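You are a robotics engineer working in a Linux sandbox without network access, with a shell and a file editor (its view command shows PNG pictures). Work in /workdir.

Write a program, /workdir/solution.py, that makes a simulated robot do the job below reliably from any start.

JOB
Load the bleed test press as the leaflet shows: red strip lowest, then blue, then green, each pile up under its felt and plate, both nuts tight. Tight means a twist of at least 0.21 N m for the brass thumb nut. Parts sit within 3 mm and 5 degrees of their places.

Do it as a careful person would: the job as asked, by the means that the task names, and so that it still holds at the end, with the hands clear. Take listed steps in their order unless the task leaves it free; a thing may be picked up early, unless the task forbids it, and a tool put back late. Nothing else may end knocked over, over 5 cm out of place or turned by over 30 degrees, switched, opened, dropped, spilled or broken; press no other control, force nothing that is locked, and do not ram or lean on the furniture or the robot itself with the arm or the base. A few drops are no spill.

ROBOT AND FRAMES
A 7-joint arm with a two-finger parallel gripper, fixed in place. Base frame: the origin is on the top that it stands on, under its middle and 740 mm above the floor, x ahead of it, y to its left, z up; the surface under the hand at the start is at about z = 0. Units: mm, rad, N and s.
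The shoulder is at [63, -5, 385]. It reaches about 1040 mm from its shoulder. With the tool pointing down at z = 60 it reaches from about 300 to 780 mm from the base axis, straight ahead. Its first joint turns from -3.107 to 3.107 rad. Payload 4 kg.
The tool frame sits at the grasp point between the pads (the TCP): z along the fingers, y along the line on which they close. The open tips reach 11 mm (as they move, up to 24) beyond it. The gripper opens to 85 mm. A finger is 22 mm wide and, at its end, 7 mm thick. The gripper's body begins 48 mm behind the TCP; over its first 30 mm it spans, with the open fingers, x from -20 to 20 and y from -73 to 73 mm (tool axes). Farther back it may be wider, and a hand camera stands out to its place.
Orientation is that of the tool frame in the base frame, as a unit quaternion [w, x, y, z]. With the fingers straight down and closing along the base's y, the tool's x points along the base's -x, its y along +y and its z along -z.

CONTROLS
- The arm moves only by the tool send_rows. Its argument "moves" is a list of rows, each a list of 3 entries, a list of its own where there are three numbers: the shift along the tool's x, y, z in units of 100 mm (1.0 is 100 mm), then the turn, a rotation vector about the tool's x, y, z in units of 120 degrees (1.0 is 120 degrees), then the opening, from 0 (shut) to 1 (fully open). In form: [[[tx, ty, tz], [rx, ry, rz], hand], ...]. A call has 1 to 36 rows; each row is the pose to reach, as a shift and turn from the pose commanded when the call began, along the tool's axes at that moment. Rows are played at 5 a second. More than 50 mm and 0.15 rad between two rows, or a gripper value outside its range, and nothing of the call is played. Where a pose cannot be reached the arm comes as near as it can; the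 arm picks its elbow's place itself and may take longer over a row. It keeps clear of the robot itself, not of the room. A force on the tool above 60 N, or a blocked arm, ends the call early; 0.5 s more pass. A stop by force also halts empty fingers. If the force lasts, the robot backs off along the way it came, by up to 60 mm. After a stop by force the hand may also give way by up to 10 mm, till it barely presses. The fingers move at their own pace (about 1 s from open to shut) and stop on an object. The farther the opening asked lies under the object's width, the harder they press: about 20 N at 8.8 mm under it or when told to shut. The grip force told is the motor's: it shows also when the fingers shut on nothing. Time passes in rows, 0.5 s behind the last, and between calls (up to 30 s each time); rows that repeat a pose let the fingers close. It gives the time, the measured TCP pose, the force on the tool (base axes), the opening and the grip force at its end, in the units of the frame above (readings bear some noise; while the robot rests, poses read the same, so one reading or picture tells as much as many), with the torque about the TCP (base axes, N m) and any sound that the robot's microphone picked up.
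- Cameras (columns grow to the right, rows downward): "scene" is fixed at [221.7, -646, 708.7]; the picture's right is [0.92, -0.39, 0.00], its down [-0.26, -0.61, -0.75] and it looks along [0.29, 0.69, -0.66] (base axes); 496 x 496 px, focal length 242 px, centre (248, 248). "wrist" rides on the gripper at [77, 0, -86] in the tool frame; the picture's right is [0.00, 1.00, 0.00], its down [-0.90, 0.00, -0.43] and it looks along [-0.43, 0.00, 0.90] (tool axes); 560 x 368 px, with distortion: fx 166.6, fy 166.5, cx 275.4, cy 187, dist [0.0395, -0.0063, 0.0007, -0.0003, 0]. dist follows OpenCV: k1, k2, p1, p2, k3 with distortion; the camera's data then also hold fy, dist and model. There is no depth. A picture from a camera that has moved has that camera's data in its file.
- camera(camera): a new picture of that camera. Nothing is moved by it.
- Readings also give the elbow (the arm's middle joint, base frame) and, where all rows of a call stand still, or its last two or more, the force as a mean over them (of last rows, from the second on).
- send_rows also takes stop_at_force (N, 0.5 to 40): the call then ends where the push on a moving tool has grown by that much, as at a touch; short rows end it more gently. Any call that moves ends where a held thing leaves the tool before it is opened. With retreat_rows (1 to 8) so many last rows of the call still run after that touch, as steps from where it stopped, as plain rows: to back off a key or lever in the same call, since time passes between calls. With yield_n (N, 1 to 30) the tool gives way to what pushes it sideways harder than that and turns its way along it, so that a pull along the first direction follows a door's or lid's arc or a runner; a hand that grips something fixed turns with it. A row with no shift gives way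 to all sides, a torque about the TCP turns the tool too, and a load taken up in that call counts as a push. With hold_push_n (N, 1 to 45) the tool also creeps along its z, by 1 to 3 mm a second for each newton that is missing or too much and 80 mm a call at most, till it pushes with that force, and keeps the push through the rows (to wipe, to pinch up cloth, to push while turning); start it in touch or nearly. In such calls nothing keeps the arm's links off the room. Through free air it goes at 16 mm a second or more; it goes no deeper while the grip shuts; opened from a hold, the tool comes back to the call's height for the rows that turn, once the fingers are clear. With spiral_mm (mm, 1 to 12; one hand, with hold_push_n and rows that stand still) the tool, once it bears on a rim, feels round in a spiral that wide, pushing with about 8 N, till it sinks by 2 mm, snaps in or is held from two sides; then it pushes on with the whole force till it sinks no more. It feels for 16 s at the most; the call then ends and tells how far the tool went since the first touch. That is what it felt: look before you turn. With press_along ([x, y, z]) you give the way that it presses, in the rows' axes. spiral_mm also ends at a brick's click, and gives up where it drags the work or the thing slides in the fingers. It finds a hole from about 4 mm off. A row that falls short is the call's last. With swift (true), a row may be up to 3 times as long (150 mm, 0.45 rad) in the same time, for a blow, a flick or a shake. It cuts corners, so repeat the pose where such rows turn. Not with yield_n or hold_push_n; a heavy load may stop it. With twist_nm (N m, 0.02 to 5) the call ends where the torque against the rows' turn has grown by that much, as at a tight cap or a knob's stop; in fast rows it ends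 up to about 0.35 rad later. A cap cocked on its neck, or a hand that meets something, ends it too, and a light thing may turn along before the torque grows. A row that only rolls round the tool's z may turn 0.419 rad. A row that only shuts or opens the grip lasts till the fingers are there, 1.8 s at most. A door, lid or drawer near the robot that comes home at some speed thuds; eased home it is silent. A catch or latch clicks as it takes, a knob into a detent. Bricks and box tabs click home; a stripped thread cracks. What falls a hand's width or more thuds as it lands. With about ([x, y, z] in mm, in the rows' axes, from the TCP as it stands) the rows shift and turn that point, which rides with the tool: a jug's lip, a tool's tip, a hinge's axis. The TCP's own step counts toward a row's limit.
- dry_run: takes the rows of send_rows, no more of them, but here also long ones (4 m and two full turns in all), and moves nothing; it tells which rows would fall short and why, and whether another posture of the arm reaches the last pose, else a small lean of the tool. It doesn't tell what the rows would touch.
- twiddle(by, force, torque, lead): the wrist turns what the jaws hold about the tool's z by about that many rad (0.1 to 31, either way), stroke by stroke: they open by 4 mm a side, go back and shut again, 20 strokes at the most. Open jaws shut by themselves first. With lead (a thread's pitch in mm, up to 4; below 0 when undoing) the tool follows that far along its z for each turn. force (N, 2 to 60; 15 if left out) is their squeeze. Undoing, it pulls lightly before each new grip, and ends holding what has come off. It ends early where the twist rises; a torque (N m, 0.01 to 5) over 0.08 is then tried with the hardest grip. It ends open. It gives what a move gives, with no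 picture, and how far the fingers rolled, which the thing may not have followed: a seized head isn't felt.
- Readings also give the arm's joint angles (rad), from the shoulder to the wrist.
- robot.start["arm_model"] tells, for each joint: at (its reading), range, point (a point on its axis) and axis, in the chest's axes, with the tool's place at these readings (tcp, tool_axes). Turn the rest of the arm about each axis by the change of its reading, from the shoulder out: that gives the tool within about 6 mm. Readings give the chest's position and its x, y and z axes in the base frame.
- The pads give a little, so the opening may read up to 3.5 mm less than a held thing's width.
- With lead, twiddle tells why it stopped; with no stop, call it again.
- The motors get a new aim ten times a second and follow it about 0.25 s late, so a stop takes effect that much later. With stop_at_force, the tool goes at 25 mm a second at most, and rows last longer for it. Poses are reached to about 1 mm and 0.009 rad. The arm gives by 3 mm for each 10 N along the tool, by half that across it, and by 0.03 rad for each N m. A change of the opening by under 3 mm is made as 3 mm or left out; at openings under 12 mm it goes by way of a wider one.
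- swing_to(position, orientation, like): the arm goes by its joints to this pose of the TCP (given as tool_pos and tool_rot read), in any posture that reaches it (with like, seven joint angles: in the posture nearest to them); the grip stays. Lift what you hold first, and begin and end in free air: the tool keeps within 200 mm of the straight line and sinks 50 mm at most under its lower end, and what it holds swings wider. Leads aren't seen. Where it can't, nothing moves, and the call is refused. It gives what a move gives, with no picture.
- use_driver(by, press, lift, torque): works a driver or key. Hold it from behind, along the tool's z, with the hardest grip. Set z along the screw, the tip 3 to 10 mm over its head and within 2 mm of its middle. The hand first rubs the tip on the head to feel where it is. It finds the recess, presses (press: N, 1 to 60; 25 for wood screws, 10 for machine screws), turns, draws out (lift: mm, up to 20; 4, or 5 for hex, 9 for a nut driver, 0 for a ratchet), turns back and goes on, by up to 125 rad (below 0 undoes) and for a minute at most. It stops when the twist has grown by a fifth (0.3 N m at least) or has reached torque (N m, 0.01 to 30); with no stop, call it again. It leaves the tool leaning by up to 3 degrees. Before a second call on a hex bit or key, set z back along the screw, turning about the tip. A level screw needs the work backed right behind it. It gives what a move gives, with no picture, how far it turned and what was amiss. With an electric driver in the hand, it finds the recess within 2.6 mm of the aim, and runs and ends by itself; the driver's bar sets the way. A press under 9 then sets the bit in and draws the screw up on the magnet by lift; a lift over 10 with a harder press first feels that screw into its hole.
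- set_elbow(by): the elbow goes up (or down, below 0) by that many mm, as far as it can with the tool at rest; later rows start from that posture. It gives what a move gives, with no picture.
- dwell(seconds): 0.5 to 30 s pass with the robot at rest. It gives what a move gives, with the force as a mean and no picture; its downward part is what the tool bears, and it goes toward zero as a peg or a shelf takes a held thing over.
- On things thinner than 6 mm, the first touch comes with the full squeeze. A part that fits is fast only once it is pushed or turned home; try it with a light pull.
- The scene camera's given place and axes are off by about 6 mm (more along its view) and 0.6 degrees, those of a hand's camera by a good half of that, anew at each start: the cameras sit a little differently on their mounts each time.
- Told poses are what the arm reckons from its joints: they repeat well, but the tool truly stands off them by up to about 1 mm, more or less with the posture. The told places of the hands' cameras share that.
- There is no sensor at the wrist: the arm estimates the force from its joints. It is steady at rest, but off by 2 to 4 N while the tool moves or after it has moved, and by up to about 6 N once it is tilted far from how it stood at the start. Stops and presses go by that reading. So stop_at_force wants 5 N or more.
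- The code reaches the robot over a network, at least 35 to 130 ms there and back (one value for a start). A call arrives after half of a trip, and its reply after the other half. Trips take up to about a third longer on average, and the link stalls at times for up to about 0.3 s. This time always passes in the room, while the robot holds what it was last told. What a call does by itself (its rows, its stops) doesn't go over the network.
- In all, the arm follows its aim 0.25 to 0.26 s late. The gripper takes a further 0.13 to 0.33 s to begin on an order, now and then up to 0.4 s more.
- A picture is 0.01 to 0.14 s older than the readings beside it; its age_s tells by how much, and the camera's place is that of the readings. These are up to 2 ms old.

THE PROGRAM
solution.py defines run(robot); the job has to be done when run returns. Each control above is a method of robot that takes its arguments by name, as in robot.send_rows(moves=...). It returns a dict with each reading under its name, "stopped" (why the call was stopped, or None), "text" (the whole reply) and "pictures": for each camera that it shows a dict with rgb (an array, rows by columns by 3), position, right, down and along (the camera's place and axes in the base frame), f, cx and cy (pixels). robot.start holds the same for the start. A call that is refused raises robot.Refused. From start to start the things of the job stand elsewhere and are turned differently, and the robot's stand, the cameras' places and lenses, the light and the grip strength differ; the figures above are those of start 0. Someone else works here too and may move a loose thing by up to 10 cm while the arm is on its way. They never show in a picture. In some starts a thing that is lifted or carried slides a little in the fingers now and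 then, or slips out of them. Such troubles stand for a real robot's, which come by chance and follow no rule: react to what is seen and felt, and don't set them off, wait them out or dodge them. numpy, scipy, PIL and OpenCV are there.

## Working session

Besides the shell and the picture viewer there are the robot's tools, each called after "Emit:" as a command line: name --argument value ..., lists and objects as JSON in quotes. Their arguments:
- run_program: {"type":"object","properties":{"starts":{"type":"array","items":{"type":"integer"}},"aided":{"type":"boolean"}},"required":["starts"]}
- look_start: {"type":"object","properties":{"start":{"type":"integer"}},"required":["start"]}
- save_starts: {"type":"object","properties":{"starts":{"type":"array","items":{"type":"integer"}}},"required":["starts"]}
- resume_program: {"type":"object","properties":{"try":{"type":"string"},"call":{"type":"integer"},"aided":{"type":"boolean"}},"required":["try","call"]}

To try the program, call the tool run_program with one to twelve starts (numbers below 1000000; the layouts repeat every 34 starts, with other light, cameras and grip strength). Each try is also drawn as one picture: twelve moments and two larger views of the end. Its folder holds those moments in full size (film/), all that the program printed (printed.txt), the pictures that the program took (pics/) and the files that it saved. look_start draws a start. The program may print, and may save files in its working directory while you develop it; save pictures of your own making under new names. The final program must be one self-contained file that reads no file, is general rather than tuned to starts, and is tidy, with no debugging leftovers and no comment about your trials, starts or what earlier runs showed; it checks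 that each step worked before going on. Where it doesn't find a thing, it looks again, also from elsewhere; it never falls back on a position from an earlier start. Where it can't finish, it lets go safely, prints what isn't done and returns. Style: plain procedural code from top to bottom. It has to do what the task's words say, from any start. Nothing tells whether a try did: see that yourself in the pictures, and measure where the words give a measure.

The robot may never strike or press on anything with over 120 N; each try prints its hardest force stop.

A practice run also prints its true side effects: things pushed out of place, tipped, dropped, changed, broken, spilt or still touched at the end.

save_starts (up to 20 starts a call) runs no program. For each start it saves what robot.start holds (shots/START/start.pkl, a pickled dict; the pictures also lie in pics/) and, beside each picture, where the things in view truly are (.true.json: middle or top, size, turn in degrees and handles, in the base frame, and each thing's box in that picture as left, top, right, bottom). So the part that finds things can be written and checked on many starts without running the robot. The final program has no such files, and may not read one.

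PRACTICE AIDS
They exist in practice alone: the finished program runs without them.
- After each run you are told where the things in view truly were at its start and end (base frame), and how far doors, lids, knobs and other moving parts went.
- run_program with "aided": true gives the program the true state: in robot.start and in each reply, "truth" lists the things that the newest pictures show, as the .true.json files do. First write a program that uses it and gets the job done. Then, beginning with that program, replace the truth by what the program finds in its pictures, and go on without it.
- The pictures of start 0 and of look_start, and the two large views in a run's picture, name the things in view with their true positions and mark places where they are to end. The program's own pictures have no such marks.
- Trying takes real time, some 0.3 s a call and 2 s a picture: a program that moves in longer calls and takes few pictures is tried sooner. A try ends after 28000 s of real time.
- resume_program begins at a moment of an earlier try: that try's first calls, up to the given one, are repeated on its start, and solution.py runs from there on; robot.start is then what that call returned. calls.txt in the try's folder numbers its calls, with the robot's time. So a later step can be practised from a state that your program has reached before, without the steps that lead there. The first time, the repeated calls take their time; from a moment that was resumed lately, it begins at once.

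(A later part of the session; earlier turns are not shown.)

View /workdir/runs/032_start105/film.png

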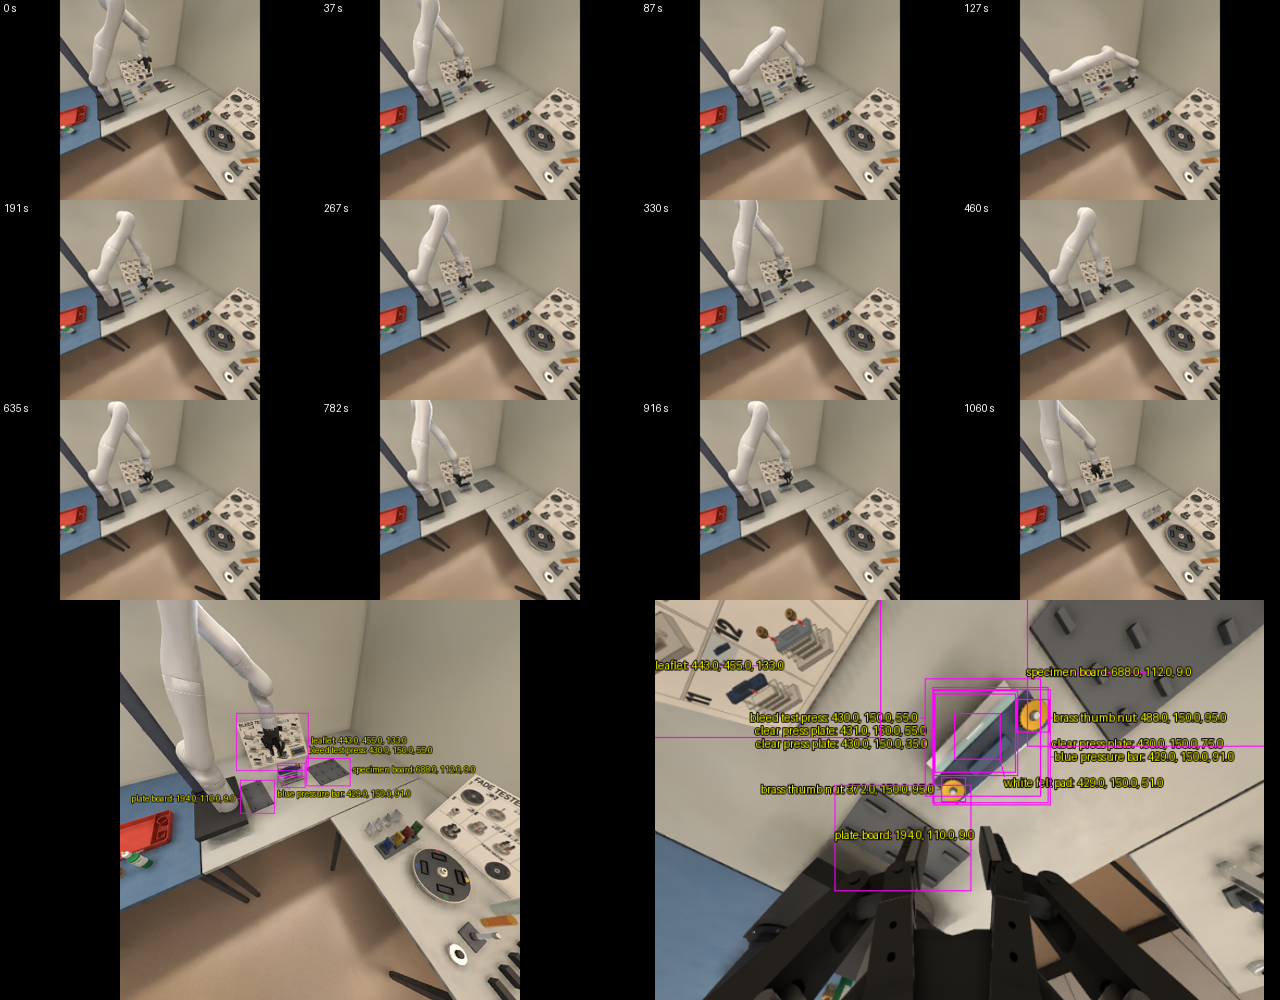

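```bash
cd /workdir && grep -v "STOP\|TW " runs/032_start100/log.txt | sed -n 1,125p | cut -c1-150
```

```text
   2.1   spot green strip 0.61(664,124)
   2.1   spot plate 0.69(199,211)
  24.5   fit seat_camera fingers v 0 (2.6 1.0 -0.5 y0.0 t0.0) s1.00 m1.00 
  24.5   spot press 0.71(430,250) 0.27(200,196)
  24.5   fit find_press press v 3 (429.7 249.6 0.0 y-0.1 t0.0) s0.58 m0.58 
  42.6   fit find_press press v 7 (430.3 249.6 0.0 y-0.1 t0.0) s0.95 m0.95 
  42.6   leaflet (384.6 538.7 0.0 y-1.1 t0.0) [] eye [ 74.   -1.  -84.5]
  60.7   spot bar 0.90(387,363) 0.43(617,277) 0.13(363,429) 0.13(455,379)
  60.7   spot blue strip 0.74(604,270) 0.50(366,366) 0.22(438,328) 0.05(364,408)
  60.7   spot felt 0.93(718,320) 0.92(750,250) 0.85(782,178) 0.70(430,248) 0.40(526,-171) 0.31(-39,240)
  60.7   spot green strip 0.71(668,130) 0.03(708,108) 0.03(658,86) 0.00(64,94)
  60.7   spot nut 0.85(337,119) 0.81(411,73) 0.07(689,153) 0.06(169,-138) 0.05(195,-138)
  60.7   spot plate 0.66(207,213) 0.65(199,125) 0.64(213,301) 0.06(155,77) 0.05(167,355) 0.03(251,349)
  60.7   spot red strip 0.70(634,198) 0.06(482,-165) 0.06(164,-131) 0.05(262,-133)
  77.8 PLAN red strip cost 9 lean -0 along 0 side 0 (634.7 198.6 17.0 y24.0 t0.0)
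  80.2   fit locate red strip v 11 (638.2 200.0 17.0 y25.3 t0.0) s0.94 m0.94 
  80.2 PLAN red strip cost 9 lean -0 along 0 side 0 (638.2 200.0 17.0 y25.3 t0.0)
  83.0   fit locate red strip v 12 (638.3 200.1 17.0 y25.1 t0.0) s0.81 m0.81 
  93.1 PICK red strip True op 40.0 grip 27.9 tip -1.7
  96.1   fit measure_hold red strip v 13 (429.3 131.4 131.8 y0.1 t0.8) s1.00 m1.00 
  96.1   fit measure_hold red strip v 13 (429.6 131.4 132.5 y0.0 t1.7) s0.83 m0.83 
  96.1   fit measure_hold red strip v 13 (429.0 131.5 131.3 y0.1 t1.0) s1.00 m1.00 
  96.1   hold (429.3 131.3 131.8 y-0.0 t0.6)  tip -1.6 op 40.0
  96.1   fit follow_press press v 13 (430.0 249.7 0.0 y-0.4 t0.0) s0.98 m0.98 
 114.1 PUT red strip True
 114.1   fit lies_right red strip v 14 (431.1 250.1 18.0 y-1.4 t0.0) s0.62 m0.62 
 114.1 PLAN felt cost 7 lean -4 along -0 side -20 (718.7 320.6 17.0 y24.0 t0.0)
 114.1 PLAN felt cost 6 lean -8 along -0 side 0 (750.7 250.6 17.0 y24.0 t0.0)
 114.1 PLAN felt cost 6 lean -8 along -0 side 0 (782.7 178.6 17.0 y24.0 t0.0)
 116.2 PLAN felt cost 6 lean -8 along -0 side 0 (750.7 250.6 17.0 y24.0 t0.0)
 120.0   fit locate felt v 15 (750.6 251.0 17.0 y24.6 t0.0) s1.00 m1.00 
 120.0 PLAN felt cost 6 lean -8 along -0 side 0 (750.6 251.0 17.0 y24.6 t0.0)
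 122.5   fit locate felt v 16 (750.7 251.0 17.0 y24.5 t0.0) s1.00 m1.00 
 130.8 PICK felt True op 40.0 grip 28.6 tip -3.5
 135.3   fit measure_hold felt v 17 (429.5 131.8 132.0 y-0.1 t0.5) s1.00 m1.00 
 135.3   fit measure_hold felt v 17 (429.6 131.8 132.1 y-0.1 t0.7) s1.00 m1.00 
 135.3   fit measure_hold felt v 17 (429.5 131.8 132.0 y-0.1 t0.8) s1.00 m1.00 
 135.3   hold (429.5 131.9 132.0 y-0.1 t0.4)  tip -3.2 op 40.0
 135.3   fit follow_press press v 17 (430.4 249.0 0.0 y-0.3 t0.0) s1.00 m1.00 
 135.3   fit see_top red strip v 17 (429.6 249.1 18.0 y-0.7 t0.0) s0.60 m0.60 
 149.9 PUT felt True
 149.9   fit lies_right felt v 18 (430.2 249.5 29.0 y0.3 t0.0) s0.94 m0.94 
 149.9 PLAN plate cost 6 lean 4 along -0 side 0 (207.7 213.6 17.0 y176.0 t0.0)
 149.9 PLAN plate cost 21 lean 16 along -1 side 20 (199.7 125.6 17.0 y176.0 t0.0)
 149.9 PLAN plate cost 2 lean -0 along 0 side 0 (213.7 301.6 17.0 y176.0 t0.0)
 153.5 PLAN plate cost 2 lean -0 along 0 side 0 (213.7 301.6 17.0 y176.0 t0.0)
 155.7   fit locate plate v 19 (212.4 302.8 17.0 y175.7 t0.0) s0.86 m0.86 
 155.7 PLAN plate cost 2 lean -0 along 0 side 0 (212.4 302.8 17.0 y175.7 t0.0)
 158.2   fit locate plate v 20 (212.8 302.8 17.0 y175.7 t0.0) s0.82 m0.82 
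 170.8 PICK plate True op 55.9 grip 27.8 tip -6.0
 174.8   fit measure_hold plate v 21 (429.8 131.5 131.4 y-0.2 t0.5) s0.79 m0.79 
 174.8   fit measure_hold plate v 21 (429.9 131.8 129.6 y-0.4 t1.6) s0.81 m0.81 
 174.8   fit measure_hold plate v 21 (429.9 131.8 129.5 y-0.5 t1.7) s0.81 m0.81 
 174.8   hold (429.9 131.6 129.6 y-0.3 t1.5)  tip -3.8 op 55.9
 174.8   fit follow_press press v 21 (430.5 248.8 0.0 y-0.2 t0.0) s0.88 m0.88 
 174.8   fit see_top felt v 21 (430.8 249.4 29.0 y-0.2 t0.0) s1.00 m1.00 
 189.7 LOWERED plate True 1.0
 192.6 PUT plate True
 194.2 PLAN blue strip cost 0 lean -0 along 0 side 0 (604.7 270.6 17.0 y24.0 t0.0)
 196.6   fit locate blue strip v 22 (605.3 271.1 17.0 y24.6 t0.0) s0.81 m0.81 
 196.6 PLAN blue strip cost 0 lean -0 along 0 side 0 (605.3 271.1 17.0 y24.6 t0.0)
 199.2   fit locate blue strip v 23 (605.8 271.1 17.0 y24.8 t0.0) s0.88 m0.88 
 207.0 PICK blue strip True op 40.0 grip 29.5 tip -1.3
 210.0   fit measure_hold blue strip v 24 (429.4 131.2 131.9 y-0.3 t0.9) s1.00 m1.00 
 210.0   fit measure_hold blue strip v 24 (430.0 131.3 133.1 y-0.3 t2.1) s0.67 m0.67 
 210.0   fit measure_hold blue strip v 24 (429.2 131.3 131.5 y-0.3 t1.1) s1.00 m1.00 
 210.0   hold (429.4 131.2 131.9 y-0.2 t0.7)  tip -1.2 op 40.0
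 210.0   fit follow_press press v 24 (430.7 248.7 0.0 y-0.0 t0.0) s1.00 m1.00 
 227.4 PUT blue strip True
 227.4   fit lies_right blue strip v 25 (431.0 249.9 38.0 y0.0 t0.0) s1.00 m1.00 
 227.4 PLAN felt cost 7 lean -4 along -0 side -20 (718.7 320.6 17.0 y24.0 t0.0)
 227.4 PLAN felt cost 5 lean -8 along -0 side 0 (782.7 178.6 17.0 y24.0 t0.0)
 229.2 PLAN felt cost 5 lean -8 along -0 side 0 (782.7 178.6 17.0 y24.0 t0.0)
 233.2   fit locate felt v 26 (783.3 179.9 17.0 y24.6 t0.0) s1.00 m1.00 
 233.2 PLAN felt cost 6 lean -8 along -0 side 0 (783.3 179.9 17.0 y24.6 t0.0)
 235.8   fit locate felt v 27 (783.3 179.8 17.0 y24.1 t0.0) s0.92 m0.92 
 245.2 PICK felt True op 40.0 grip 28.6 tip -3.4
 250.0   fit measure_hold felt v 28 (429.7 131.6 131.9 y-0.4 t0.3) s0.62 m0.62 
 250.0   fit measure_hold felt v 28 (430.1 131.9 133.3 y-0.3 t1.6) s0.75 m0.75 
 250.0   fit measure_hold felt v 28 (430.1 131.9 133.3 y-0.3 t1.7) s0.75 m0.75 
 250.0   hold (430.1 131.9 133.3 y-0.1 t1.6)  tip -4.4 op 40.0
 250.0   fit follow_press press v 28 (430.0 249.2 0.0 y-0.3 t0.0) s0.88 m0.88 
 250.0   fit see_top blue strip v 28 (430.1 249.4 38.0 y-0.5 t0.0) s0.94 m0.94 
 266.7 PUT felt True
 266.7   fit lies_right felt v 29 (432.4 249.8 49.0 y-1.0 t0.0) s0.69 m0.69 
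 266.7 PLAN plate cost 6 lean 4 along -0 side 0 (207.7 213.6 17.0 y176.0 t0.0)
 266.7 PLAN plate cost 14 lean 20 along -1 side 20 (199.7 125.6 17.0 y176.0 t0.0)
 269.6 PLAN plate cost 6 lean 4 along -0 side 0 (207.7 213.6 17.0 y176.0 t0.0)
 271.7   fit locate plate v 30 (206.3 213.2 17.0 y175.8 t0.0) s0.89 m0.89 
 271.7 PLAN plate cost 6 lean 4 along -0 side 0 (206.3 213.2 17.0 y175.8 t0.0)
 274.2   fit locate plate v 31 (206.1 213.2 17.0 y175.6 t0.0) s0.75 m0.75 
 282.2 PICK plate True op 55.9 grip 27.9 tip -6.0
 284.6   fit measure_hold plate v 32 (430.8 131.6 130.5 y-0.4 t0.8) s0.75 m0.75 
 284.6   fit measure_hold plate v 32 (430.8 131.8 129.9 y-0.6 t1.0) s0.61 m0.61 
 284.6   fit measure_hold plate v 32 (431.0 131.5 128.9 y-0.5 t3.3) s0.57 m0.57 
 284.6   hold (430.8 131.4 130.5 y-0.5 t0.3)  tip -5.3 op 55.9
 284.6   fit follow_press press v 32 (431.6 248.3 0.0 y-0.4 t0.0) s0.88 m0.88 
 284.6   fit see_top felt v 32 (431.6 249.3 49.0 y-0.5 t0.0) s1.00 m1.00 
 328.2 WORK 60.0 None
 328.2 LOWERED plate False 22.3
 331.8   fit measure_hold plate v 33 (430.5 130.0 133.9 y-0.5 t1.2) s0.57 m0.57 
 331.8   fit measure_hold plate v 33 (430.5 130.2 133.2 y-0.7 t0.7) s0.50 m0.50 
 331.8   fit measure_hold plate v 33 (430.5 130.2 133.0 y-0.7 t1.9) s0.50 m0.50 
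 331.8   hold (430.5 130.1 133.9 y-0.7 t0.7)  tip -6.4 op 55.9
 331.8   fit follow_press press v 33 (430.4 248.3 0.0 y-0.1 t0.0) s1.00 m1.00 
 331.8   fit see_top felt v 33 (430.6 249.5 49.0 y-0.4 t0.0) s1.00 m1.00 
 375.4 WORK 60.0 None
 375.4 LOWERED plate False 23.3
 378.8   fit measure_hold plate v 34 (430.5 129.9 132.1 y-0.2 t1.0) s0.75 m0.75 
 378.8   fit measure_hold plate v 34 (430.5 130.1 131.1 y-0.3 t0.3) s0.71 m0.71 
 378.8   fit measure_hold plate v 34 (430.5 130.1 131.0 y-0.3 t0.5) s0.71 m0.71 
 378.8   hold (430.5 129.9 132.1 y-0.3 t0.9)  tip -6.8 op 55.9
 378.8   fit follow_press press v 34 (430.8 248.4 0.0 y-0.2 t0.0) s1.00 m1.00 
 378.8   fit see_top felt v 34 (430.9 249.6 49.0 y-0.3 t0.0) s1.00 m1.00 
 417.9 WORK 60.0 [0. 1.]
 419.9 LOWERED plate True 0.7
 423.0 PUT plate True
 424.6 PLAN green strip cost 0 lean -0 along 0 side 0 (668.7 130.6 17.0 y24.0 t0.0)
 427.6   fit locate green strip v 35 (670.6 129.3 17.0 y24.3 t0.0) s0.88 m0.88 
 427.6 PLAN green strip cost 0 lean -0 along 0 side 0 (670.6 129.3 17.0 y24.3 t0.0)
 430.0   fit locate green strip v 36 (669.1 128.1 17.0 y25.0 t0.0) s0.44 m0.44 
 443.1 PICK green strip True op 40.0 grip 29.2 tip -2.4
 446.2   fit measure_hold green strip v 37 (431.3 130.0 131.1 y-0.3 t0.3) s1.00 m1.00 
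 446.2   fit measure_hold green strip v 37 (431.3 130.0 131.1 y-0.3 t0.4) s1.00 m1.00 
 446.2   fit measure_hold green strip v 37 (431.4 130.0 131.3 y-0.3 t0.6) s1.00 m1.00 
```

```bash
cd /workdir && for r in 023 024 025 026 027 028 029 031 032; do echo -n "$r: "; grep -H "WORK" runs/${r}*/log.txt 2>/dev/null | sed 's/runs\/[0-9]*_start//; s/\/log.txt: */ /' | awk '{printf "%s@%d:%d %s%s | ", $1,$2,$4,$5,$6}'; echo; done; cat runs/032*/log.txt | grep -c "PUT plate True"
```

```text
023: 
024: 
025: 16@200:40 [1.0.] | 3@597:103 None | 3@647:103 None | 3@697:103 None | 3@875:103 None | 3@897:103 [1.60. | 9@309:60 [-1.0.] | 
026: 
027: 29@499:59 [0.1.] | 29@626:103 [-1.60. | 31@315:59 [1.0.] | 
028: 38@321:103 [1.60. | 38@334:39 [1. | 38@506:59 [1.0.] | 
029: 38@711:39 [1.0.] | 46@597:59 [0. | 50@696:59 None | 
031: 45@1114:103 None | 
032: 100@328:60 None | 100@375:60 None | 100@417:60 [0.1.] | 105@307:59 [1.0.] | 107@419:103 [-1.6-0. | 
36
```

Emit:
run_program --starts '[112,113,114,115,116,117,118,119,120,121,122,123]' --aided true

```text
start 112: the program ran to its end; ended at 1258 s after 722 calls; force stops 0; side effects: none; picture: runs/033_start112/film.png
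truly, at the start (base frame, mm): red carpet strip middle [589.0, 130.0, 23.0], turned 27.0 degrees; white felt pad middle [735.0, 118.0, 19.0], turned 27.0 degrees; clear press plate middle [173.0, 142.0, 20.0], turned -3.0 degrees; blue carpet strip middle [554.0, 200.0, 23.0], turned 27.0 degrees; white felt pad middle [700.0, 188.0, 19.0], turned 27.0 degrees; clear press plate middle [178.0, 232.0, 20.0], turned -3.0 degrees; green carpet strip middle [625.0, 61.0, 23.0], turned 27.0 degrees; white felt pad middle [664.0, 257.0, 19.0], turned 27.0 degrees; clear press plate middle [183.0, 322.0, 20.0], turned -3.0 degrees; blue pressure bar middle [346.0, 312.0, 13.0], turned -17.0 degrees; brass thumb nut middle [341.0, 102.0, 8.0], turned 107.0 degrees; brass thumb nut middle [245.0, 67.0, 8.0], turned -95.0 degrees; bleed test press middle [380.0, 200.0, 55.0], turned 0.0 degrees; specimen board middle [644.0, 159.0, 9.0], turned 27.0 degrees; plate board middle [178.0, 232.0, 9.0], turned -3.0 degrees; leaflet middle [303.0, 499.0, 133.0], turned -1.0 degrees
truly, at the end (base frame, mm): red carpet strip middle [380.0, 200.0, 23.0], turned 0.0 degrees; white felt pad middle [379.0, 201.0, 71.0], turned -1.0 degrees; clear press plate middle [380.0, 201.0, 75.0], turned 0.0 degrees; blue carpet strip middle [381.0, 200.0, 43.0], turned -1.0 degrees; white felt pad middle [379.0, 200.0, 51.0], turned 0.0 degrees; clear press plate middle [380.0, 199.0, 55.0], turned 0.0 degrees; green carpet strip middle [380.0, 200.0, 63.0], turned 0.0 degrees; white felt pad middle [379.0, 199.0, 31.0], turned 0.0 degrees; clear press plate middle [379.0, 200.0, 35.0], turned 0.0 degrees; blue pressure bar middle [381.0, 200.0, 91.0], turned 0.0 degrees; brass thumb nut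 middle [438.0, 200.0, 95.0], turned 90.0 degrees; brass thumb nut middle [322.0, 200.0, 95.0], turned -129.0 degrees; bleed test press middle [380.0, 200.0, 55.0], turned 0.0 degrees; plate board middle [178.0, 232.0, 9.0], turned -3.0 degrees; leaflet middle [303.0, 499.0, 133.0], turned -1.0 degrees; specimen board middle [644.0, 159.0, 9.0], turned 27.0 degrees
The press is loaded and both nuts are tight.
t=1258 felt@179 green strip@448 green strip@506

start 113: the program ran to its end; ended at 1413 s after 754 calls; force stops 0; side effects: none; picture: runs/033_start113/film.png
truly, at the start (base frame, mm): red carpet strip middle [602.0, 177.0, 23.0], turned -2.0 degrees; white felt pad middle [724.0, 96.0, 19.0], turned -2.0 degrees; clear press plate middle [212.0, 133.0, 20.0], turned 10.0 degrees; blue carpet strip middle [605.0, 255.0, 23.0], turned -2.0 degrees; white felt pad middle [726.0, 174.0, 19.0], turned -2.0 degrees; clear press plate middle [195.0, 221.0, 20.0], turned 10.0 degrees; green carpet strip middle [600.0, 99.0, 23.0], turned -2.0 degrees; white felt pad middle [728.0, 252.0, 19.0], turned -2.0 degrees; clear press plate middle [179.0, 310.0, 20.0], turned 10.0 degrees; blue pressure bar middle [460.0, 338.0, 13.0], turned 4.0 degrees; brass thumb nut middle [435.0, 121.0, 8.0], turned 178.0 degrees; brass thumb nut middle [342.0, 360.0, 8.0], turned -155.0 degrees; leaflet middle [440.0, 550.0, 133.0], turned -5.0 degrees; plate board middle [195.0, 221.0, 9.0], turned 10.0 degrees; bleed test press middle [430.0, 250.0, 55.0], turned 0.0 degrees
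truly, at the end (base frame, mm): clear press plate middle [430.0, 250.0, 75.0], turned 0.0 degrees; blue carpet strip middle [430.0, 250.0, 43.0], turned 0.0 degrees; white felt pad middle [430.0, 250.0, 51.0], turned 0.0 degrees; clear press plate middle [430.0, 250.0, 55.0], turned 0.0 degrees; green carpet strip middle [430.0, 250.0, 63.0], turned 0.0 degrees; clear press plate middle [430.0, 250.0, 35.0], turned 0.0 degrees; blue pressure bar middle [430.0, 250.0, 91.0], turned 0.0 degrees; brass thumb nut middle [372.0, 250.0, 96.0], turned 89.0 degrees; brass thumb nut middle [488.0, 250.0, 95.0], turned 1.0 degrees; bleed test press middle [430.0, 250.0, 55.0], turned 0.0 degrees; plate board middle [195.0, 221.0, 9.0], turned 10.0 degrees; leaflet middle [440.0, 550.0, 133.0], turned -5.0 degrees; specimen board middle [664.0, 176.0, 9.0], turned -2.0 degrees
The press is loaded and both nuts are tight.
t=1413 nut@522 nut@596 nut@695 nut@796

start 114: the program ran to its end; ended at 1152 s after 657 calls; force stops 0; side effects: none; picture: runs/033_start114/film.png
truly, at the start (base frame, mm): red carpet strip middle [46.0, -396.0, 23.0], turned 144.0 degrees; white felt pad middle [-9.0, -261.0, 19.0], turned 144.0 degrees; clear press plate middle [433.0, -615.0, 20.0], turned 152.0 degrees; blue carpet strip middle [1.0, -460.0, 23.0], turned 144.0 degrees; white felt pad middle [-54.0, -324.0, 19.0], turned 144.0 degrees; clear press plate middle [390.0, -695.0, 20.0], turned 152.0 degrees; green carpet strip middle [92.0, -333.0, 23.0], turned 144.0 degrees; white felt pad middle [-100.0, -387.0, 19.0], turned 144.0 degrees; clear press plate middle [348.0, -774.0, 20.0], turned 152.0 degrees; blue pressure bar middle [108.0, -646.0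, 13.0], turned 143.0 degrees; brass thumb nut middle [239.0, -299.0, 8.0], turned -73.0 degrees; brass thumb nut middle [263.0, -417.0, 8.0], turned 68.0 degrees; bleed test press middle [191.0, -544.0, 55.0], turned 135.0 degrees; specimen board middle [-4.0, -360.0, 9.0], turned 144.0 degrees; plate board middle [390.0, -695.0, 9.0], turned 152.0 degrees
truly, at the end (base frame, mm): clear press plate middle [191.0, -545.0, 35.0], turned 135.0 degrees; clear press plate middle [191.0, -545.0, 55.0], turned 135.0 degrees; clear press plate middle [191.0, -545.0, 75.0], turned 135.0 degrees; blue pressure bar middle [191.0, -543.0, 90.0], turned 135.0 degrees; brass thumb nut middle [150.0, -503.0, 95.0], turned -155.0 degrees; brass thumb nut middle [232.0, -585.0, 96.0], turned 36.0 degrees; bleed test press middle [191.0, -544.0, 55.0], turned 135.0 degrees; plate board middle [390.0, -695.0, 9.0], turned 152.0 degrees; leaflet middle [-57.0, -723.0, 133.0], turned 135.0 degrees; specimen board middle [-4.0, -360.0, 9.0], turned 144.0 degrees
The press is loaded and both nuts are tight.
t=1152

start 115: the program ran to its end; ended at 1075 s after 607 calls; force stops 0; side effects: none; picture: runs/033_start115/film.png
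truly, at the start (base frame, mm): red carpet strip middle [351.0, 124.0, 23.0], turned -142.0 degrees; white felt pad middle [205.0, 110.0, 19.0], turned -142.0 degrees; clear press plate middle [584.0, 444.0, 20.0], turned -119.0 degrees; blue carpet strip middle [399.0, 63.0, 23.0], turned -142.0 degrees; white felt pad middle [253.0, 48.0, 19.0], turned -142.0 degrees; clear press plate middle [663.0, 400.0, 20.0], turned -119.0 degrees; green carpet strip middle [303.0, 186.0, 23.0], turned -142.0 degrees; white felt pad middle [301.0, -13.0, 19.0], turned -142.0 degrees; clear press plate middle [742.0, 357.0, 20.0], turned -119.0 degrees; blue pressure bar middle [584.0, 51.0, 13.0], turned -123.0 degrees; brass thumb nut middle [409.0, 321.0, 8.0], turned 148.0 degrees; brass thumb nut middle [418.0, 233.0, 8.0], turned -109.0 degrees; leaflet middle [780.0, 19.0, 133.0], turned -134.0 degrees
truly, at the end (base frame, mm): clear press plate middle [544.0, 191.0, 35.0], turned -135.0 degrees; white felt pad middle [544.0, 191.0, 51.0], turned -135.0 degrees; clear press plate middle [543.0, 191.0, 55.0], turned -135.0 degrees; green carpet strip middle [544.0, 191.0, 63.0], turned -135.0 degrees; clear press plate middle [544.0, 190.0, 75.0], turned -136.0 degrees; blue pressure bar middle [544.0, 191.0, 91.0], turned -136.0 degrees; brass thumb nut middle [503.0, 150.0, 95.0], turned 97.0 degrees; brass thumb nut middle [585.0, 232.0, 95.0], turned -170.0 degrees; bleed test press middle [544.0, 191.0, 55.0], turned -135.0 degrees; specimen board middle [302.0, 86.0, 9.0], turned -142.0 degrees; leaflet middle [780.0, 19.0, 133.0], turned -134.0 degrees; plate board middle [663.0, 400.0, 9.0], turned -119.0 degrees
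The press is loaded and both nuts are tight.
t=1074 red strip@140

start 116: the program ran to its end; ended at 1155 s after 664 calls; force stops 0; side effects: none; picture: runs/033_start116/film.png
truly, at the start (base frame, mm): red carpet strip middle [595.0, 223.0, 23.0], turned 2.0 degrees; white felt pad middle [723.0, 150.0, 19.0], turned 2.0 degrees; clear press plate middle [189.0, 122.0, 20.0], turned 6.0 degrees; blue carpet strip middle [592.0, 301.0, 23.0], turned 2.0 degrees; white felt pad middle [719.0, 228.0, 19.0], turned 2.0 degrees; clear press plate middle [179.0, 211.0, 20.0], turned 6.0 degrees; green carpet strip middle [599.0, 145.0, 23.0], turned 2.0 degrees; white felt pad middle [716.0, 306.0, 19.0], turned 2.0 degrees; clear press plate middle [169.0, 300.0, 20.0], turned 6.0 degrees; blue pressure bar middle [550.0, -11.0, 13.0], turned -150.0 degrees; brass thumb nut middle [344.0, -19.0, 8.0], turned -3.0 degrees; brass thumb nut middle [408.0, 39.0, 8.0], turned -8.0 degrees; strip holder middle [628.0, -360.0, 33.0], turned -90.0 degrees; strip holder middle [686.0, -360.0, 33.0], turned -90.0 degrees; blue fade strip middle [628.0, -465.0, 56.0], turned -90.0 degrees; strip holder middle [744.0, -360.0, 33.0], turned -90.0 degrees
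truly, at the end (base frame, mm): clear press plate middle [430.0, 200.0, 75.0], turned 1.0 degrees; blue carpet strip middle [431.0, 200.0, 43.0], turned 1.0 degrees; clear press plate middle [431.0, 200.0, 55.0], turned 1.0 degrees; clear press plate middle [430.0, 199.0, 35.0], turned 1.0 degrees; blue pressure bar middle [430.0, 201.0, 91.0], turned -179.0 degrees; brass thumb nut middle [488.0, 200.0, 95.0], turned -71.0 degrees; brass thumb nut middle [372.0, 199.0, 95.0], turned -70.0 degrees; bleed test press middle [430.0, 200.0, 55.0], turned 1.0 degrees; leaflet middle [354.0, 458.0, 133.0], turned 0.0 degrees; plate board middle [179.0, 211.0, 9.0], turned 6.0 degrees; specimen board middle [657.0, 225.0, 9.0], turned 2.0 degrees
The press is loaded and both nuts are tight.
t=1155 red strip@128 felt@237

start 117: the program ran to its end; ended at 1070 s after 638 calls; force stops 0; side effects: none; picture: runs/033_start117/film.png
truly, at the start (base frame, mm): red carpet strip middle [547.0, 105.0, 23.0], turned -6.0 degrees; white felt pad middle [663.0, 15.0, 19.0], turned -6.0 degrees; clear press plate middle [189.0, 75.0, 20.0], turned -5.0 degrees; blue carpet strip middle [555.0, 183.0, 23.0], turned -6.0 degrees; white felt pad middle [671.0, 93.0, 19.0], turned -6.0 degrees; clear press plate middle [197.0, 165.0, 20.0], turned -5.0 degrees; green carpet strip middle [540.0, 27.0, 23.0], turned -6.0 degrees; white felt pad middle [679.0, 170.0, 19.0], turned -6.0 degrees; clear press plate middle [205.0, 254.0, 20.0], turned -5.0 degrees; blue pressure bar middle [371.0, 331.0, 13.0], turned -3.0 degrees; brass thumb nut middle [391.0, 46.0, 8.0], turned 25.0 degrees; brass thumb nut middle [408.0, 116.0, 8.0], turned -19.0 degrees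; specimen board middle [609.0, 99.0, 9.0], turned -6.0 degrees; strip holder middle [578.0, -360.0, 33.0], turned -90.0 degrees; strip holder middle [636.0, -360.0, 33.0], turned -90.0 degrees; strip holder middle [694.0, -360.0, 33.0], turned -90.0 degrees
truly, at the end (base frame, mm): red carpet strip middle [381.0, 199.0, 23.0], turned 0.0 degrees; white felt pad middle [379.0, 199.0, 31.0], turned 0.0 degrees; clear press plate middle [381.0, 199.0, 75.0], turned 0.0 degrees; blue carpet strip middle [381.0, 198.0, 43.0], turned 0.0 degrees; white felt pad middle [380.0, 199.0, 51.0], turned 0.0 degrees; clear press plate middle [379.0, 199.0, 55.0], turned 0.0 degrees; green carpet strip middle [380.0, 199.0, 63.0], turned 0.0 degrees; white felt pad middle [380.0, 199.0, 71.0], turned 0.0 degrees; clear press plate middle [380.0, 199.0, 35.0], turned 0.0 degrees; blue pressure bar middle [379.0, 198.0, 90.0], turned 0.0 degrees; brass thumb nut middle [438.0, 199.0, 95.0], turned -43.0 degrees; brass thumb nut middle [322.0, 199.0, 95.0], turned -62.0 degrees; bleed test press middle [380.0, 199.0, 55.0], turned 0.0 degrees; plate board middle [197.0, 165.0, 9.0], turned -5.0 degrees; leaflet middle [466.0, 494.0, 133.0], turned -7.0 degrees; specimen board middle [609.0, 99.0, 9.0], turned -6.0 degrees
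The press is loaded and both nuts are tight.
t=1070

start 118: the program ran to its end; ended at 1217 s after 662 calls; force stops 0; side effects: none; picture: runs/033_start118/film.png
truly, at the start (base frame, mm): red carpet strip middle [643.0, 238.0, 23.0], turned 0.0 degrees; white felt pad middle [766.0, 160.0, 19.0], turned 0.0 degrees; clear press plate middle [196.0, 93.0, 20.0], turned 2.0 degrees; blue carpet strip middle [643.0, 316.0, 23.0], turned 0.0 degrees; white felt pad middle [767.0, 238.0, 19.0], turned 0.0 degrees; clear press plate middle [192.0, 183.0, 20.0], turned 2.0 degrees; green carpet strip middle [642.0, 160.0, 23.0], turned 0.0 degrees; white felt pad middle [767.0, 316.0, 19.0], turned 0.0 degrees; clear press plate middle [189.0, 273.0, 20.0], turned 2.0 degrees; blue pressure bar middle [475.0, 303.0, 13.0], turned -3.0 degrees; brass thumb nut middle [435.0, 83.0, 8.0], turned -112.0 degrees; brass thumb nut middle [496.0, 37.0, 8.0], turned -166.0 degrees; leaflet middle [325.0, 482.0, 133.0], turned -8.0 degrees; plate board middle [192.0, 183.0, 9.0], turned 2.0 degrees
truly, at the end (base frame, mm): clear press plate middle [429.0, 200.0, 75.0], turned 0.0 degrees; blue carpet strip middle [431.0, 200.0, 43.0], turned 1.0 degrees; clear press plate middle [429.0, 199.0, 55.0], turned 0.0 degrees; green carpet strip middle [429.0, 200.0, 63.0], turned 0.0 degrees; clear press plate middle [429.0, 200.0, 35.0], turned 0.0 degrees; blue pressure bar middle [431.0, 200.0, 91.0], turned 0.0 degrees; brass thumb nut middle [372.0, 200.0, 95.0], turned 179.0 degrees; brass thumb nut middle [488.0, 200.0, 95.0], turned 127.0 degrees; bleed test press middle [430.0, 200.0, 55.0], turned 0.0 degrees; plate board middle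 [192.0, 183.0, 9.0], turned 2.0 degrees; leaflet middle [325.0, 482.0, 133.0], turned -8.0 degrees; specimen board middle [705.0, 238.0, 9.0], turned 0.0 degrees
The press is loaded and both nuts are tight.
t=1216 felt@175

start 119: the program ran to its end; ended at 1213 s after 652 calls; force stops 0; side effects: none; picture: runs/033_start119/film.png
truly, at the start (base frame, mm): red carpet strip middle [652.0, 221.0, 23.0], turned -5.0 degrees; white felt pad middle [769.0, 133.0, 19.0], turned -5.0 degrees; clear press plate middle [242.0, 120.0, 20.0], turned 23.0 degrees; blue carpet strip middle [659.0, 299.0, 23.0], turned -5.0 degrees; white felt pad middle [775.0, 210.0, 19.0], turned -5.0 degrees; clear press plate middle [207.0, 204.0, 20.0], turned 23.0 degrees; green carpet strip middle [645.0, 143.0, 23.0], turned -5.0 degrees; white felt pad middle [782.0, 288.0, 19.0], turned -5.0 degrees; clear press plate middle [173.0, 287.0, 20.0], turned 23.0 degrees; blue pressure bar middle [459.0, 301.0, 13.0], turned 170.0 degrees; brass thumb nut middle [485.0, 113.0, 8.0], turned 164.0 degrees; brass thumb nut middle [343.0, -7.0, 8.0], turned 88.0 degrees; leaflet middle [408.0, 460.0, 133.0], turned 2.0 degrees; plate board middle [207.0, 204.0, 9.0], turned 23.0 degrees; bleed test press middle [430.0, 200.0, 55.0], turned 0.0 degrees
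truly, at the end (base frame, mm): red carpet strip middle [429.0, 199.0, 23.0], turned 0.0 degrees; clear press plate middle [430.0, 200.0, 75.0], turned 0.0 degrees; blue carpet strip middle [431.0, 200.0, 43.0], turned 0.0 degrees; white felt pad middle [431.0, 200.0, 51.0], turned 1.0 degrees; clear press plate middle [431.0, 200.0, 55.0], turned 0.0 degrees; green carpet strip middle [430.0, 200.0, 63.0], turned 0.0 degrees; clear press plate middle [430.0, 200.0, 35.0], turned 0.0 degrees; blue pressure bar middle [431.0, 200.0, 91.0], turned 180.0 degrees; brass thumb nut middle [372.0, 200.0, 95.0], turned 161.0 degrees; brass thumb nut middle [488.0, 200.0, 95.0], turned 27.0 degrees; bleed test press middle [430.0, 200.0, 55.0], turned 0.0 degrees; plate board middle [207.0, 204.0, 9.0], turned 23.0 degrees; leaflet middle [408.0, 460.0, 133.0], turned 2.0 degrees; specimen board middle [714.0, 216.0, 9.0], turned -5.0 degrees
The press is loaded and both nuts are tight.
t=1212

start 120: the program ran to its end; ended at 1096 s after 607 calls; force stops 0; side effects: none; picture: runs/033_start120/film.png
truly, at the start (base frame, mm): red carpet strip middle [575.0, 324.0, 23.0], turned 27.0 degrees; white felt pad middle [721.0, 310.0, 19.0], turned 27.0 degrees; clear press plate middle [383.0, -88.0, 20.0], turned 38.0 degrees; blue carpet strip middle [540.0, 394.0, 23.0], turned 27.0 degrees; white felt pad middle [685.0, 380.0, 19.0], turned 27.0 degrees; clear press plate middle [327.0, -18.0, 20.0], turned 38.0 degrees; green carpet strip middle [610.0, 254.0, 23.0], turned 27.0 degrees; white felt pad middle [650.0, 450.0, 19.0], turned 27.0 degrees; clear press plate middle [272.0, 53.0, 20.0], turned 38.0 degrees; blue pressure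 bar middle [362.0, 253.0, 13.0], turned -120.0 degrees; brass thumb nut middle [735.0, 193.0, 8.0], turned 134.0 degrees; brass thumb nut middle [565.0, -22.0, 8.0], turned -73.0 degrees; leaflet middle [278.0, 447.0, 133.0], turned 44.0 degrees
truly, at the end (base frame, mm): white felt pad middle [445.0, 162.0, 51.0], turned 45.0 degrees; clear press plate middle [445.0, 163.0, 35.0], turned 45.0 degrees; blue carpet strip middle [445.0, 163.0, 43.0], turned 45.0 degrees; clear press plate middle [445.0, 162.0, 55.0], turned 45.0 degrees; clear press plate middle [445.0, 162.0, 75.0], turned 45.0 degrees; blue pressure bar middle [445.0, 163.0, 91.0], turned -135.0 degrees; brass thumb nut middle [404.0, 121.0, 96.0], turned 96.0 degrees; brass thumb nut middle [486.0, 204.0, 95.0], turned -87.0 degrees; bleed test press middle [445.0, 163.0, 55.0], turned 45.0 degrees; plate board middle [327.0, -18.0, 9.0], turned 38.0 degrees; leaflet middle [278.0, 447.0, 133.0], turned 44.0 degrees; specimen board middle [630.0, 352.0, 9.0], turned 27.0 degrees
The press is loaded and both nuts are tight.
t=1095

start 121: the program ran to its end; ended at 1113 s after 632 calls; force stops 0; side effects: none; picture: runs/033_start121/film.png
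truly, at the start (base frame, mm): red carpet strip middle [605.0, 260.0, 23.0], turned 12.0 degrees; white felt pad middle [742.0, 210.0, 19.0], turned 12.0 degrees; clear press plate middle [222.0, 129.0, 20.0], turned 7.0 degrees; blue carpet strip middle [588.0, 336.0, 23.0], turned 12.0 degrees; white felt pad middle [726.0, 286.0, 19.0], turned 12.0 degrees; clear press plate middle [211.0, 219.0, 20.0], turned 7.0 degrees; green carpet strip middle [621.0, 183.0, 23.0], turned 12.0 degrees; white felt pad middle [709.0, 362.0, 19.0], turned 12.0 degrees; clear press plate middle [199.0, 308.0, 20.0], turned 7.0 degrees; blue pressure bar middle [381.0, 376.0, 13.0], turned 18.0 degrees; brass thumb nut middle [493.0, 127.0, 8.0], turned -48.0 degrees; brass thumb nut middle [343.0, 67.0, 8.0], turned 148.0 degrees; bleed test press middle [430.0, 250.0, 55.0], turned 0.0 degrees; strip holder middle [628.0, -310.0, 33.0], turned -90.0 degrees
truly, at the end (base frame, mm): red carpet strip middle [430.0, 251.0, 23.0], turned 0.0 degrees; clear press plate middle [431.0, 250.0, 75.0], turned 0.0 degrees; blue carpet strip middle [430.0, 250.0, 43.0], turned 0.0 degrees; clear press plate middle [429.0, 250.0, 55.0], turned 0.0 degrees; green carpet strip middle [429.0, 251.0, 63.0], turned 0.0 degrees; clear press plate middle [429.0, 250.0, 35.0], turned 0.0 degrees; blue pressure bar middle [431.0, 250.0, 90.0], turned 1.0 degrees; brass thumb nut middle [372.0, 250.0, 95.0], turned -144.0 degrees; brass thumb nut middle [488.0, 250.0, 95.0], turned 57.0 degrees; bleed test press middle [430.0, 250.0, 55.0], turned 0.0 degrees; plate board middle [211.0, 219.0, 9.0], turned 7.0 degrees; leaflet middle [442.0, 569.0, 133.0], turned 0.0 degrees; specimen board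 middle [665.0, 273.0, 9.0], turned 12.0 degrees
The press is loaded and both nuts are tight.
t=1113

start 122: the program ran to its end; ended at 1119 s after 621 calls; force stops 0; side effects: none; picture: runs/033_start122/film.png
truly, at the start (base frame, mm): red carpet strip middle [132.0, -642.0, 23.0], turned -114.0 degrees; white felt pad middle [10.0, -724.0, 19.0], turned -114.0 degrees; clear press plate middle [32.0, -250.0, 20.0], turned -86.0 degrees; blue carpet strip middle [203.0, -674.0, 23.0], turned -114.0 degrees; white felt pad middle [81.0, -756.0, 19.0], turned -114.0 degrees; clear press plate middle [122.0, -244.0, 20.0], turned -86.0 degrees; green carpet strip middle [61.0, -610.0, 23.0], turned -114.0 degrees; white felt pad middle [153.0, -788.0, 19.0], turned -114.0 degrees; clear press plate middle [212.0, -238.0, 20.0], turned -86.0 degrees; blue pressure bar middle [322.0, -452.0, 13.0], turned -75.0 degrees; brass thumb nut middle [103.0, -407.0, 8.0], turned -165.0 degrees; brass thumb nut middle [10.0, -487.0, 8.0], turned -175.0 degrees; leaflet middle [502.0, -465.0, 133.0], turned -94.0 degrees; bleed test press middle [200.0, -430.0, 55.0], turned -90.0 degrees; plate board middle [122.0, -244.0, 9.0], turned -86.0 degrees; specimen board middle [107.0, -699.0, 9.0], turned -114.0 degrees
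truly, at the end (base frame, mm): clear press plate middle [200.0, -429.0, 75.0], turned -90.0 degrees; white felt pad middle [200.0, -430.0, 51.0], turned -90.0 degrees; clear press plate middle [201.0, -430.0, 55.0], turned -90.0 degrees; clear press plate middle [201.0, -430.0, 35.0], turned -90.0 degrees; blue pressure bar middle [200.0, -430.0, 91.0], turned -90.0 degrees; brass thumb nut middle [200.0, -488.0, 95.0], turned -178.0 degrees; brass thumb nut middle [200.0, -372.0, 95.0], turned 116.0 degrees; bleed test press middle [200.0, -430.0, 55.0], turned -90.0 degrees; specimen board middle [107.0, -699.0, 9.0], turned -114.0 degrees; leaflet middle [502.0, -465.0, 133.0], turned -94.0 degrees; plate board middle [122.0, -244.0, 9.0], turned -86.0 degrees
The press is loaded and both nuts are tight.
t=1119

start 123: the program ran to its end; ended at 1228 s after 684 calls; force stops 0; side effects: none; picture: runs/033_start123/film.png
truly, at the start (base frame, mm): red carpet strip middle [592.0, 131.0, 23.0], turned -6.0 degrees; white felt pad middle [707.0, 40.0, 19.0], turned -6.0 degrees; clear press plate middle [194.0, 88.0, 20.0], turned -7.0 degrees; blue carpet strip middle [601.0, 209.0, 23.0], turned -6.0 degrees; white felt pad middle [715.0, 117.0, 19.0], turned -6.0 degrees; clear press plate middle [205.0, 177.0, 20.0], turned -7.0 degrees; green carpet strip middle [583.0, 54.0, 23.0], turned -6.0 degrees; white felt pad middle [724.0, 195.0, 19.0], turned -6.0 degrees; clear press plate middle [216.0, 267.0, 20.0], turned -7.0 degrees; blue pressure bar middle [436.0, 252.0, 13.0], turned -19.0 degrees; brass thumb nut middle [388.0, 21.0, 8.0], turned 118.0 degrees; brass thumb nut middle [335.0, -25.0, 8.0], turned -177.0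 degrees; specimen board middle [654.0, 124.0, 9.0], turned -6.0 degrees; bleed test press middle [380.0, 150.0, 55.0], turned 0.0 degrees; leaflet middle [277.0, 436.0, 133.0], turned 0.0 degrees; plate board middle [205.0, 177.0, 9.0], turned -7.0 degrees
truly, at the end (base frame, mm): red carpet strip middle [380.0, 150.0, 23.0], turned 0.0 degrees; white felt pad middle [379.0, 150.0, 31.0], turned 0.0 degrees; clear press plate middle [380.0, 150.0, 75.0], turned 0.0 degrees; blue carpet strip middle [379.0, 150.0, 43.0], turned 0.0 degrees; white felt pad middle [379.0, 149.0, 51.0], turned 0.0 degrees; clear press plate middle [380.0, 149.0, 55.0], turned 180.0 degrees; green carpet strip middle [380.0, 150.0, 63.0], turned 0.0 degrees; clear press plate middle [379.0, 149.0, 35.0], turned 0.0 degrees; blue pressure bar middle [380.0, 150.0, 90.0], turned 0.0 degrees; brass thumb nut middle [438.0, 150.0, 95.0], turned 35.0 degrees; brass thumb nut middle [322.0, 150.0, 95.0], turned 118.0 degrees; bleed test press middle [380.0, 150.0, 55.0], turned 0.0 degrees; plate board middle [205.0, 177.0, 9.0], turned -7.0 degrees; leaflet middle [277.0, 436.0, 133.0], turned 0.0 degrees; specimen board middle [654.0, 124.0, 9.0], turned -6.0 degrees
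The press is loaded and both nuts are tight.
t=1228 bar@497 bar@560
```

```bash
cd /workdir; python3 rel.py 33 | cut -c1-330; python3 drops.py 33; grep -v "STOP\|TW \| fit \|PLAN " runs/033_start113/log.txt | sed -n '/PUT bar/,$p' | head -40 | cut -c1-170; grep -h "left the tool" runs/033*/log.txt | cut -c1-8,70-200
```

```text
112 red 24 v14(0 0 y0) felt31 v18(-1 -1 y0) blue43 v29(1 0 y0) felt51 v33(0 0 y0) gree63 v61(0 0 y0) felt71 v79(-1 0 y-1)
113 red 24 v14(1 -1 y0) felt31 v18(0 0 y0) blue43 v25(0 0 y0) felt51 v29(0 0 y0) gree63 v36(0 -1 y0) felt71 v92(-1 0 y0)
114 red 24 v14(-0 0 y0) felt31 v18(-0 0 y0) blue43 v25(-1 1 y0) felt51 v29(-1 0 y0) gree63 v36(-0 0 y0) felt70 v50(1 -1 y0) felt71 v54(1 -1 y0) felt51 v58(-1 0 y0)
115 red 24 v14(-0 0 y0) felt31 v22(-1 1 y0) blue43 v29(-1 0 y0) felt51 v33(-1 -1 y0) gree63 v40(-1 -1 y0) felt71 v58(-1 0 y0)
116 red 24 v24(0 0 y0) felt31 v28(-2 0 y0) blue43 v39(1 0 y0) felt51 v43(-1 0 y0) gree63 v50(0 0 y0) felt71 v68(0 -1 y0)
117 red 24 v14(1 0 y0) felt31 v18(-1 0 y0) blue43 v25(1 -1 y0) felt51 v29(0 0 y0) gree63 v36(0 0 y0) felt71 v54(0 0 y0)
118 red 24 v14(-1 -1 y0) felt31 v18(0 1 y0) blue43 v29(2 0 y0) felt51 v33(0 0 y1) gree63 v40(0 0 y0) felt71 v58(-1 0 y0)
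119 red 24 v14(-1 -1 y0) felt31 v18(0 0 y0) blue43 v25(1 0 y0) felt51 v29(1 -1 y1) gree63 v36(0 0 y0) felt71 v54(0 0 y0)
120 red 24 v14(-1 -1 y0) felt31 v18(0 0 y1) blue43 v25(0 0 y0) felt51 v29(-1 -1 y0) gree63 v36(1 -1 y0) felt71 v54(1 -1 y-1)
121 red 24 v14(0 0 y0) felt31 v18(-1 0 y0) blue43 v25(0 0 y0) felt51 v29(-1 0 y0) gree63 v36(-1 0 y0) felt71 v54(0 0 y0)
122 red 24 v14(-0 0 y0) felt31 v18(-0 1 y0) blue43 v25(-0 0 y0) felt51 v29(-0 0 y0) gree63 v36(-0 0 y0) felt71 v54(-0 1 y0)
123 red 24 v14(0 0 y0) felt31 v18(-1 0 y0) blue43 v25(-1 0 y0) felt51 v29(-1 -1 y0) gree63 v36(0 0 y0) felt71 v74(-1 0 y0)
112 t179 real felt z29t0/0 OK
112 t448 real green z17t0/0 nopick z17t0/0 OK
113 t522 real nut z16t180/180 z16t180/180 z14t90/90 z0t0/0 OK
115 t140 real red z18t0/0 OK
116 t128 real red z17t0/0 OK
116 t237 real felt z29t0/0 OK
118 t175 real felt z29t0/0 OK
123 t497 real bar z0t0/0 nopick z0t0/0 OK
 450.6 PUT bar True
 467.1 PICK nut False op 18.4 grip 0.0 
 491.8 SURVEY (430.4 250.0 0.0 y-0.1 t0.0) err[0.4 -0.0 z0.0 y-0.1] tilt 0
 522.6 NUTSEARCH [383.1 346.2   8. ] tilt 180 az 0 TRUE [([383.0, 346.0, 8.0], 180)] v 57
 522.6 FOUND nut (383.1 346.2 16.0 y180.0 t180.0) err[-0.1 0.2 z0.0 y0.0] tilt 180
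 542.9 TAKE False op 18.1 lean 45 off [ 0.7 -0.   0.6]
 566.7 SURVEY (430.2 249.7 0.0 y-0.0 t0.0) err[0.2 -0.3 z0.0 y-0.0] tilt 0
 596.3 NUTSEARCH [383.8 345.3   8. ] tilt 180 az 0 TRUE [([384.0, 345.0, 8.0], 180)] v 66
 596.3 FOUND nut (383.8 345.3 16.0 y180.0 t180.0) err[0.2 0.3 z0.0 y0.0] tilt 180
 612.1 TAKE True op 26.7 lean 45 off [ 0.7 -0.   0.5]
 640.0 SETDOWN nut cost 3 (499.8 54.4 0.3 y-30.2 t0.2) planned (500.0 54.7 -0.0 y-30.0 t0.0)
 664.1 SURVEY (430.2 249.9 0.0 y-0.0 t0.0) err[0.2 -0.1 z0.0 y-0.0] tilt 0
 695.3 NUTSEARCH [498.3  55.4  14. ] tilt 90 az -30 TRUE [([498.0, 56.0, 14.0], 90)] v 75
 695.3 FOUND nut (491.4 59.4 14.0 y-30.0 t90.0) err[0.0 -0.3 z0.0 y0.0] tilt 90
 711.1 TAKE True op 27.3 lean 45 off [-1.3  0.  -0.5]
 741.4 SETDOWN nut cost 3 (500.9 -1.2 -0.0 y29.9 t0.1) planned (500.0 -0.2 -0.0 y30.0 t0.0)
 764.9 SURVEY (430.1 249.7 0.0 y-0.1 t0.0) err[0.1 -0.3 z0.0 y-0.1] tilt 0
 796.5 NUTSEARCH [500.9  -1.2   8. ] tilt 0 az 0 TRUE [([501.0, -1.0, 8.0], 0)] v 84
 796.5 FOUND nut (500.9 -1.2 0.0 y0.0 t0.0) err[-0.1 -0.2 z0.0 y0.0] tilt 0
 815.2 PICK nut True op 26.7 grip 33.7 tip 2.7
 816.9   hold (488.5 132.0 132.2 y-0.1 t0.0) err[0.5 -0.0 z0.2 y0.0] tilt 0 tip 2.4 op 26.7
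 828.6 LOWERED nut True 0.2
 831.8 PUT nut True
 848.2 PICK nut True op 28.1 grip 30.6 tip 2.8
 850.7   hold (372.4 132.0 131.9 y0.3 t0.4) err[0.4 -0.1 z-0.1 y0.0] tilt 0 tip 2.6 op 28.1
 859.4 LOWERED nut True 0.2
 862.1 PUT nut True
1202.8 NUT 58.0 0.26 False q [ 0.5  0.8 -0.1  1.7  0.1  0.7  0.2] ([(96.0, 66.0)], [0.0])
1242.5 NUT -58.0 0.26 False q [ 0.6  0.7 -0.   2.   0.1  0.4  0. ] ([(96.0, 156.0)], [0.0])
1265.7 NUT 58.0 0.26 True q [ 0.5  0.8 -0.   1.7  0.   0.7  0.2] ([(96.0, 21.0)], [0.0])
1290.9 NUT -58.0 0.26 True q [ 0.6  0.7 -0.   2.   0.   0.5  0.1] ([(96.0, 105.0)], [0.0])
1312.2 NUT 58.0 0.33 True q [ 0.5  0.8 -0.   1.7  0.   0.7  0.3] ([(95.0, 14.0)], [0.0])
1337.4 NUT -58.0 0.33 True q [ 0.7  0.7 -0.   2.   0.   0.4  0.1] ([(95.0, 89.0)], [0.0])
1390.0 NUT 58.0 0.26 True q [ 0.5  0.8 -0.1  1.7  0.1  0.7  0.1] ([(95.0, 1.0)], [0.0])
1411.4 NUT -58.0 0.26 True q [ 0.7  0.7 -0.   2.   0.   0.4  0.1] ([(96.0, 89.0)], [0.0])
 466.0  mande (341.9 360.5 118.4 y60.3 t0.1) F [-1.5, 1.1, -0.1] T -0.02 op 18.4  ['take', 'g']
 541.6  mande (373.9 350.3 91.0 y149.9 t44.9) F [1.9, 4.0, -3.1] T -0.34 op 18.1  ['take', 'g']
 456.9  mande (435.6 251.2 147.0 y-19.2 t0.1) F [-0.3, 1.2, -0.7] T -0.11 op 0.0  ['take', 'g']
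 519.7  mande (435.8 254.6 93.6 y-20.7 t0.6) F [-0.3, 2.4, -0.7] T -0.15 op 0.0  ['take', 'g']
```

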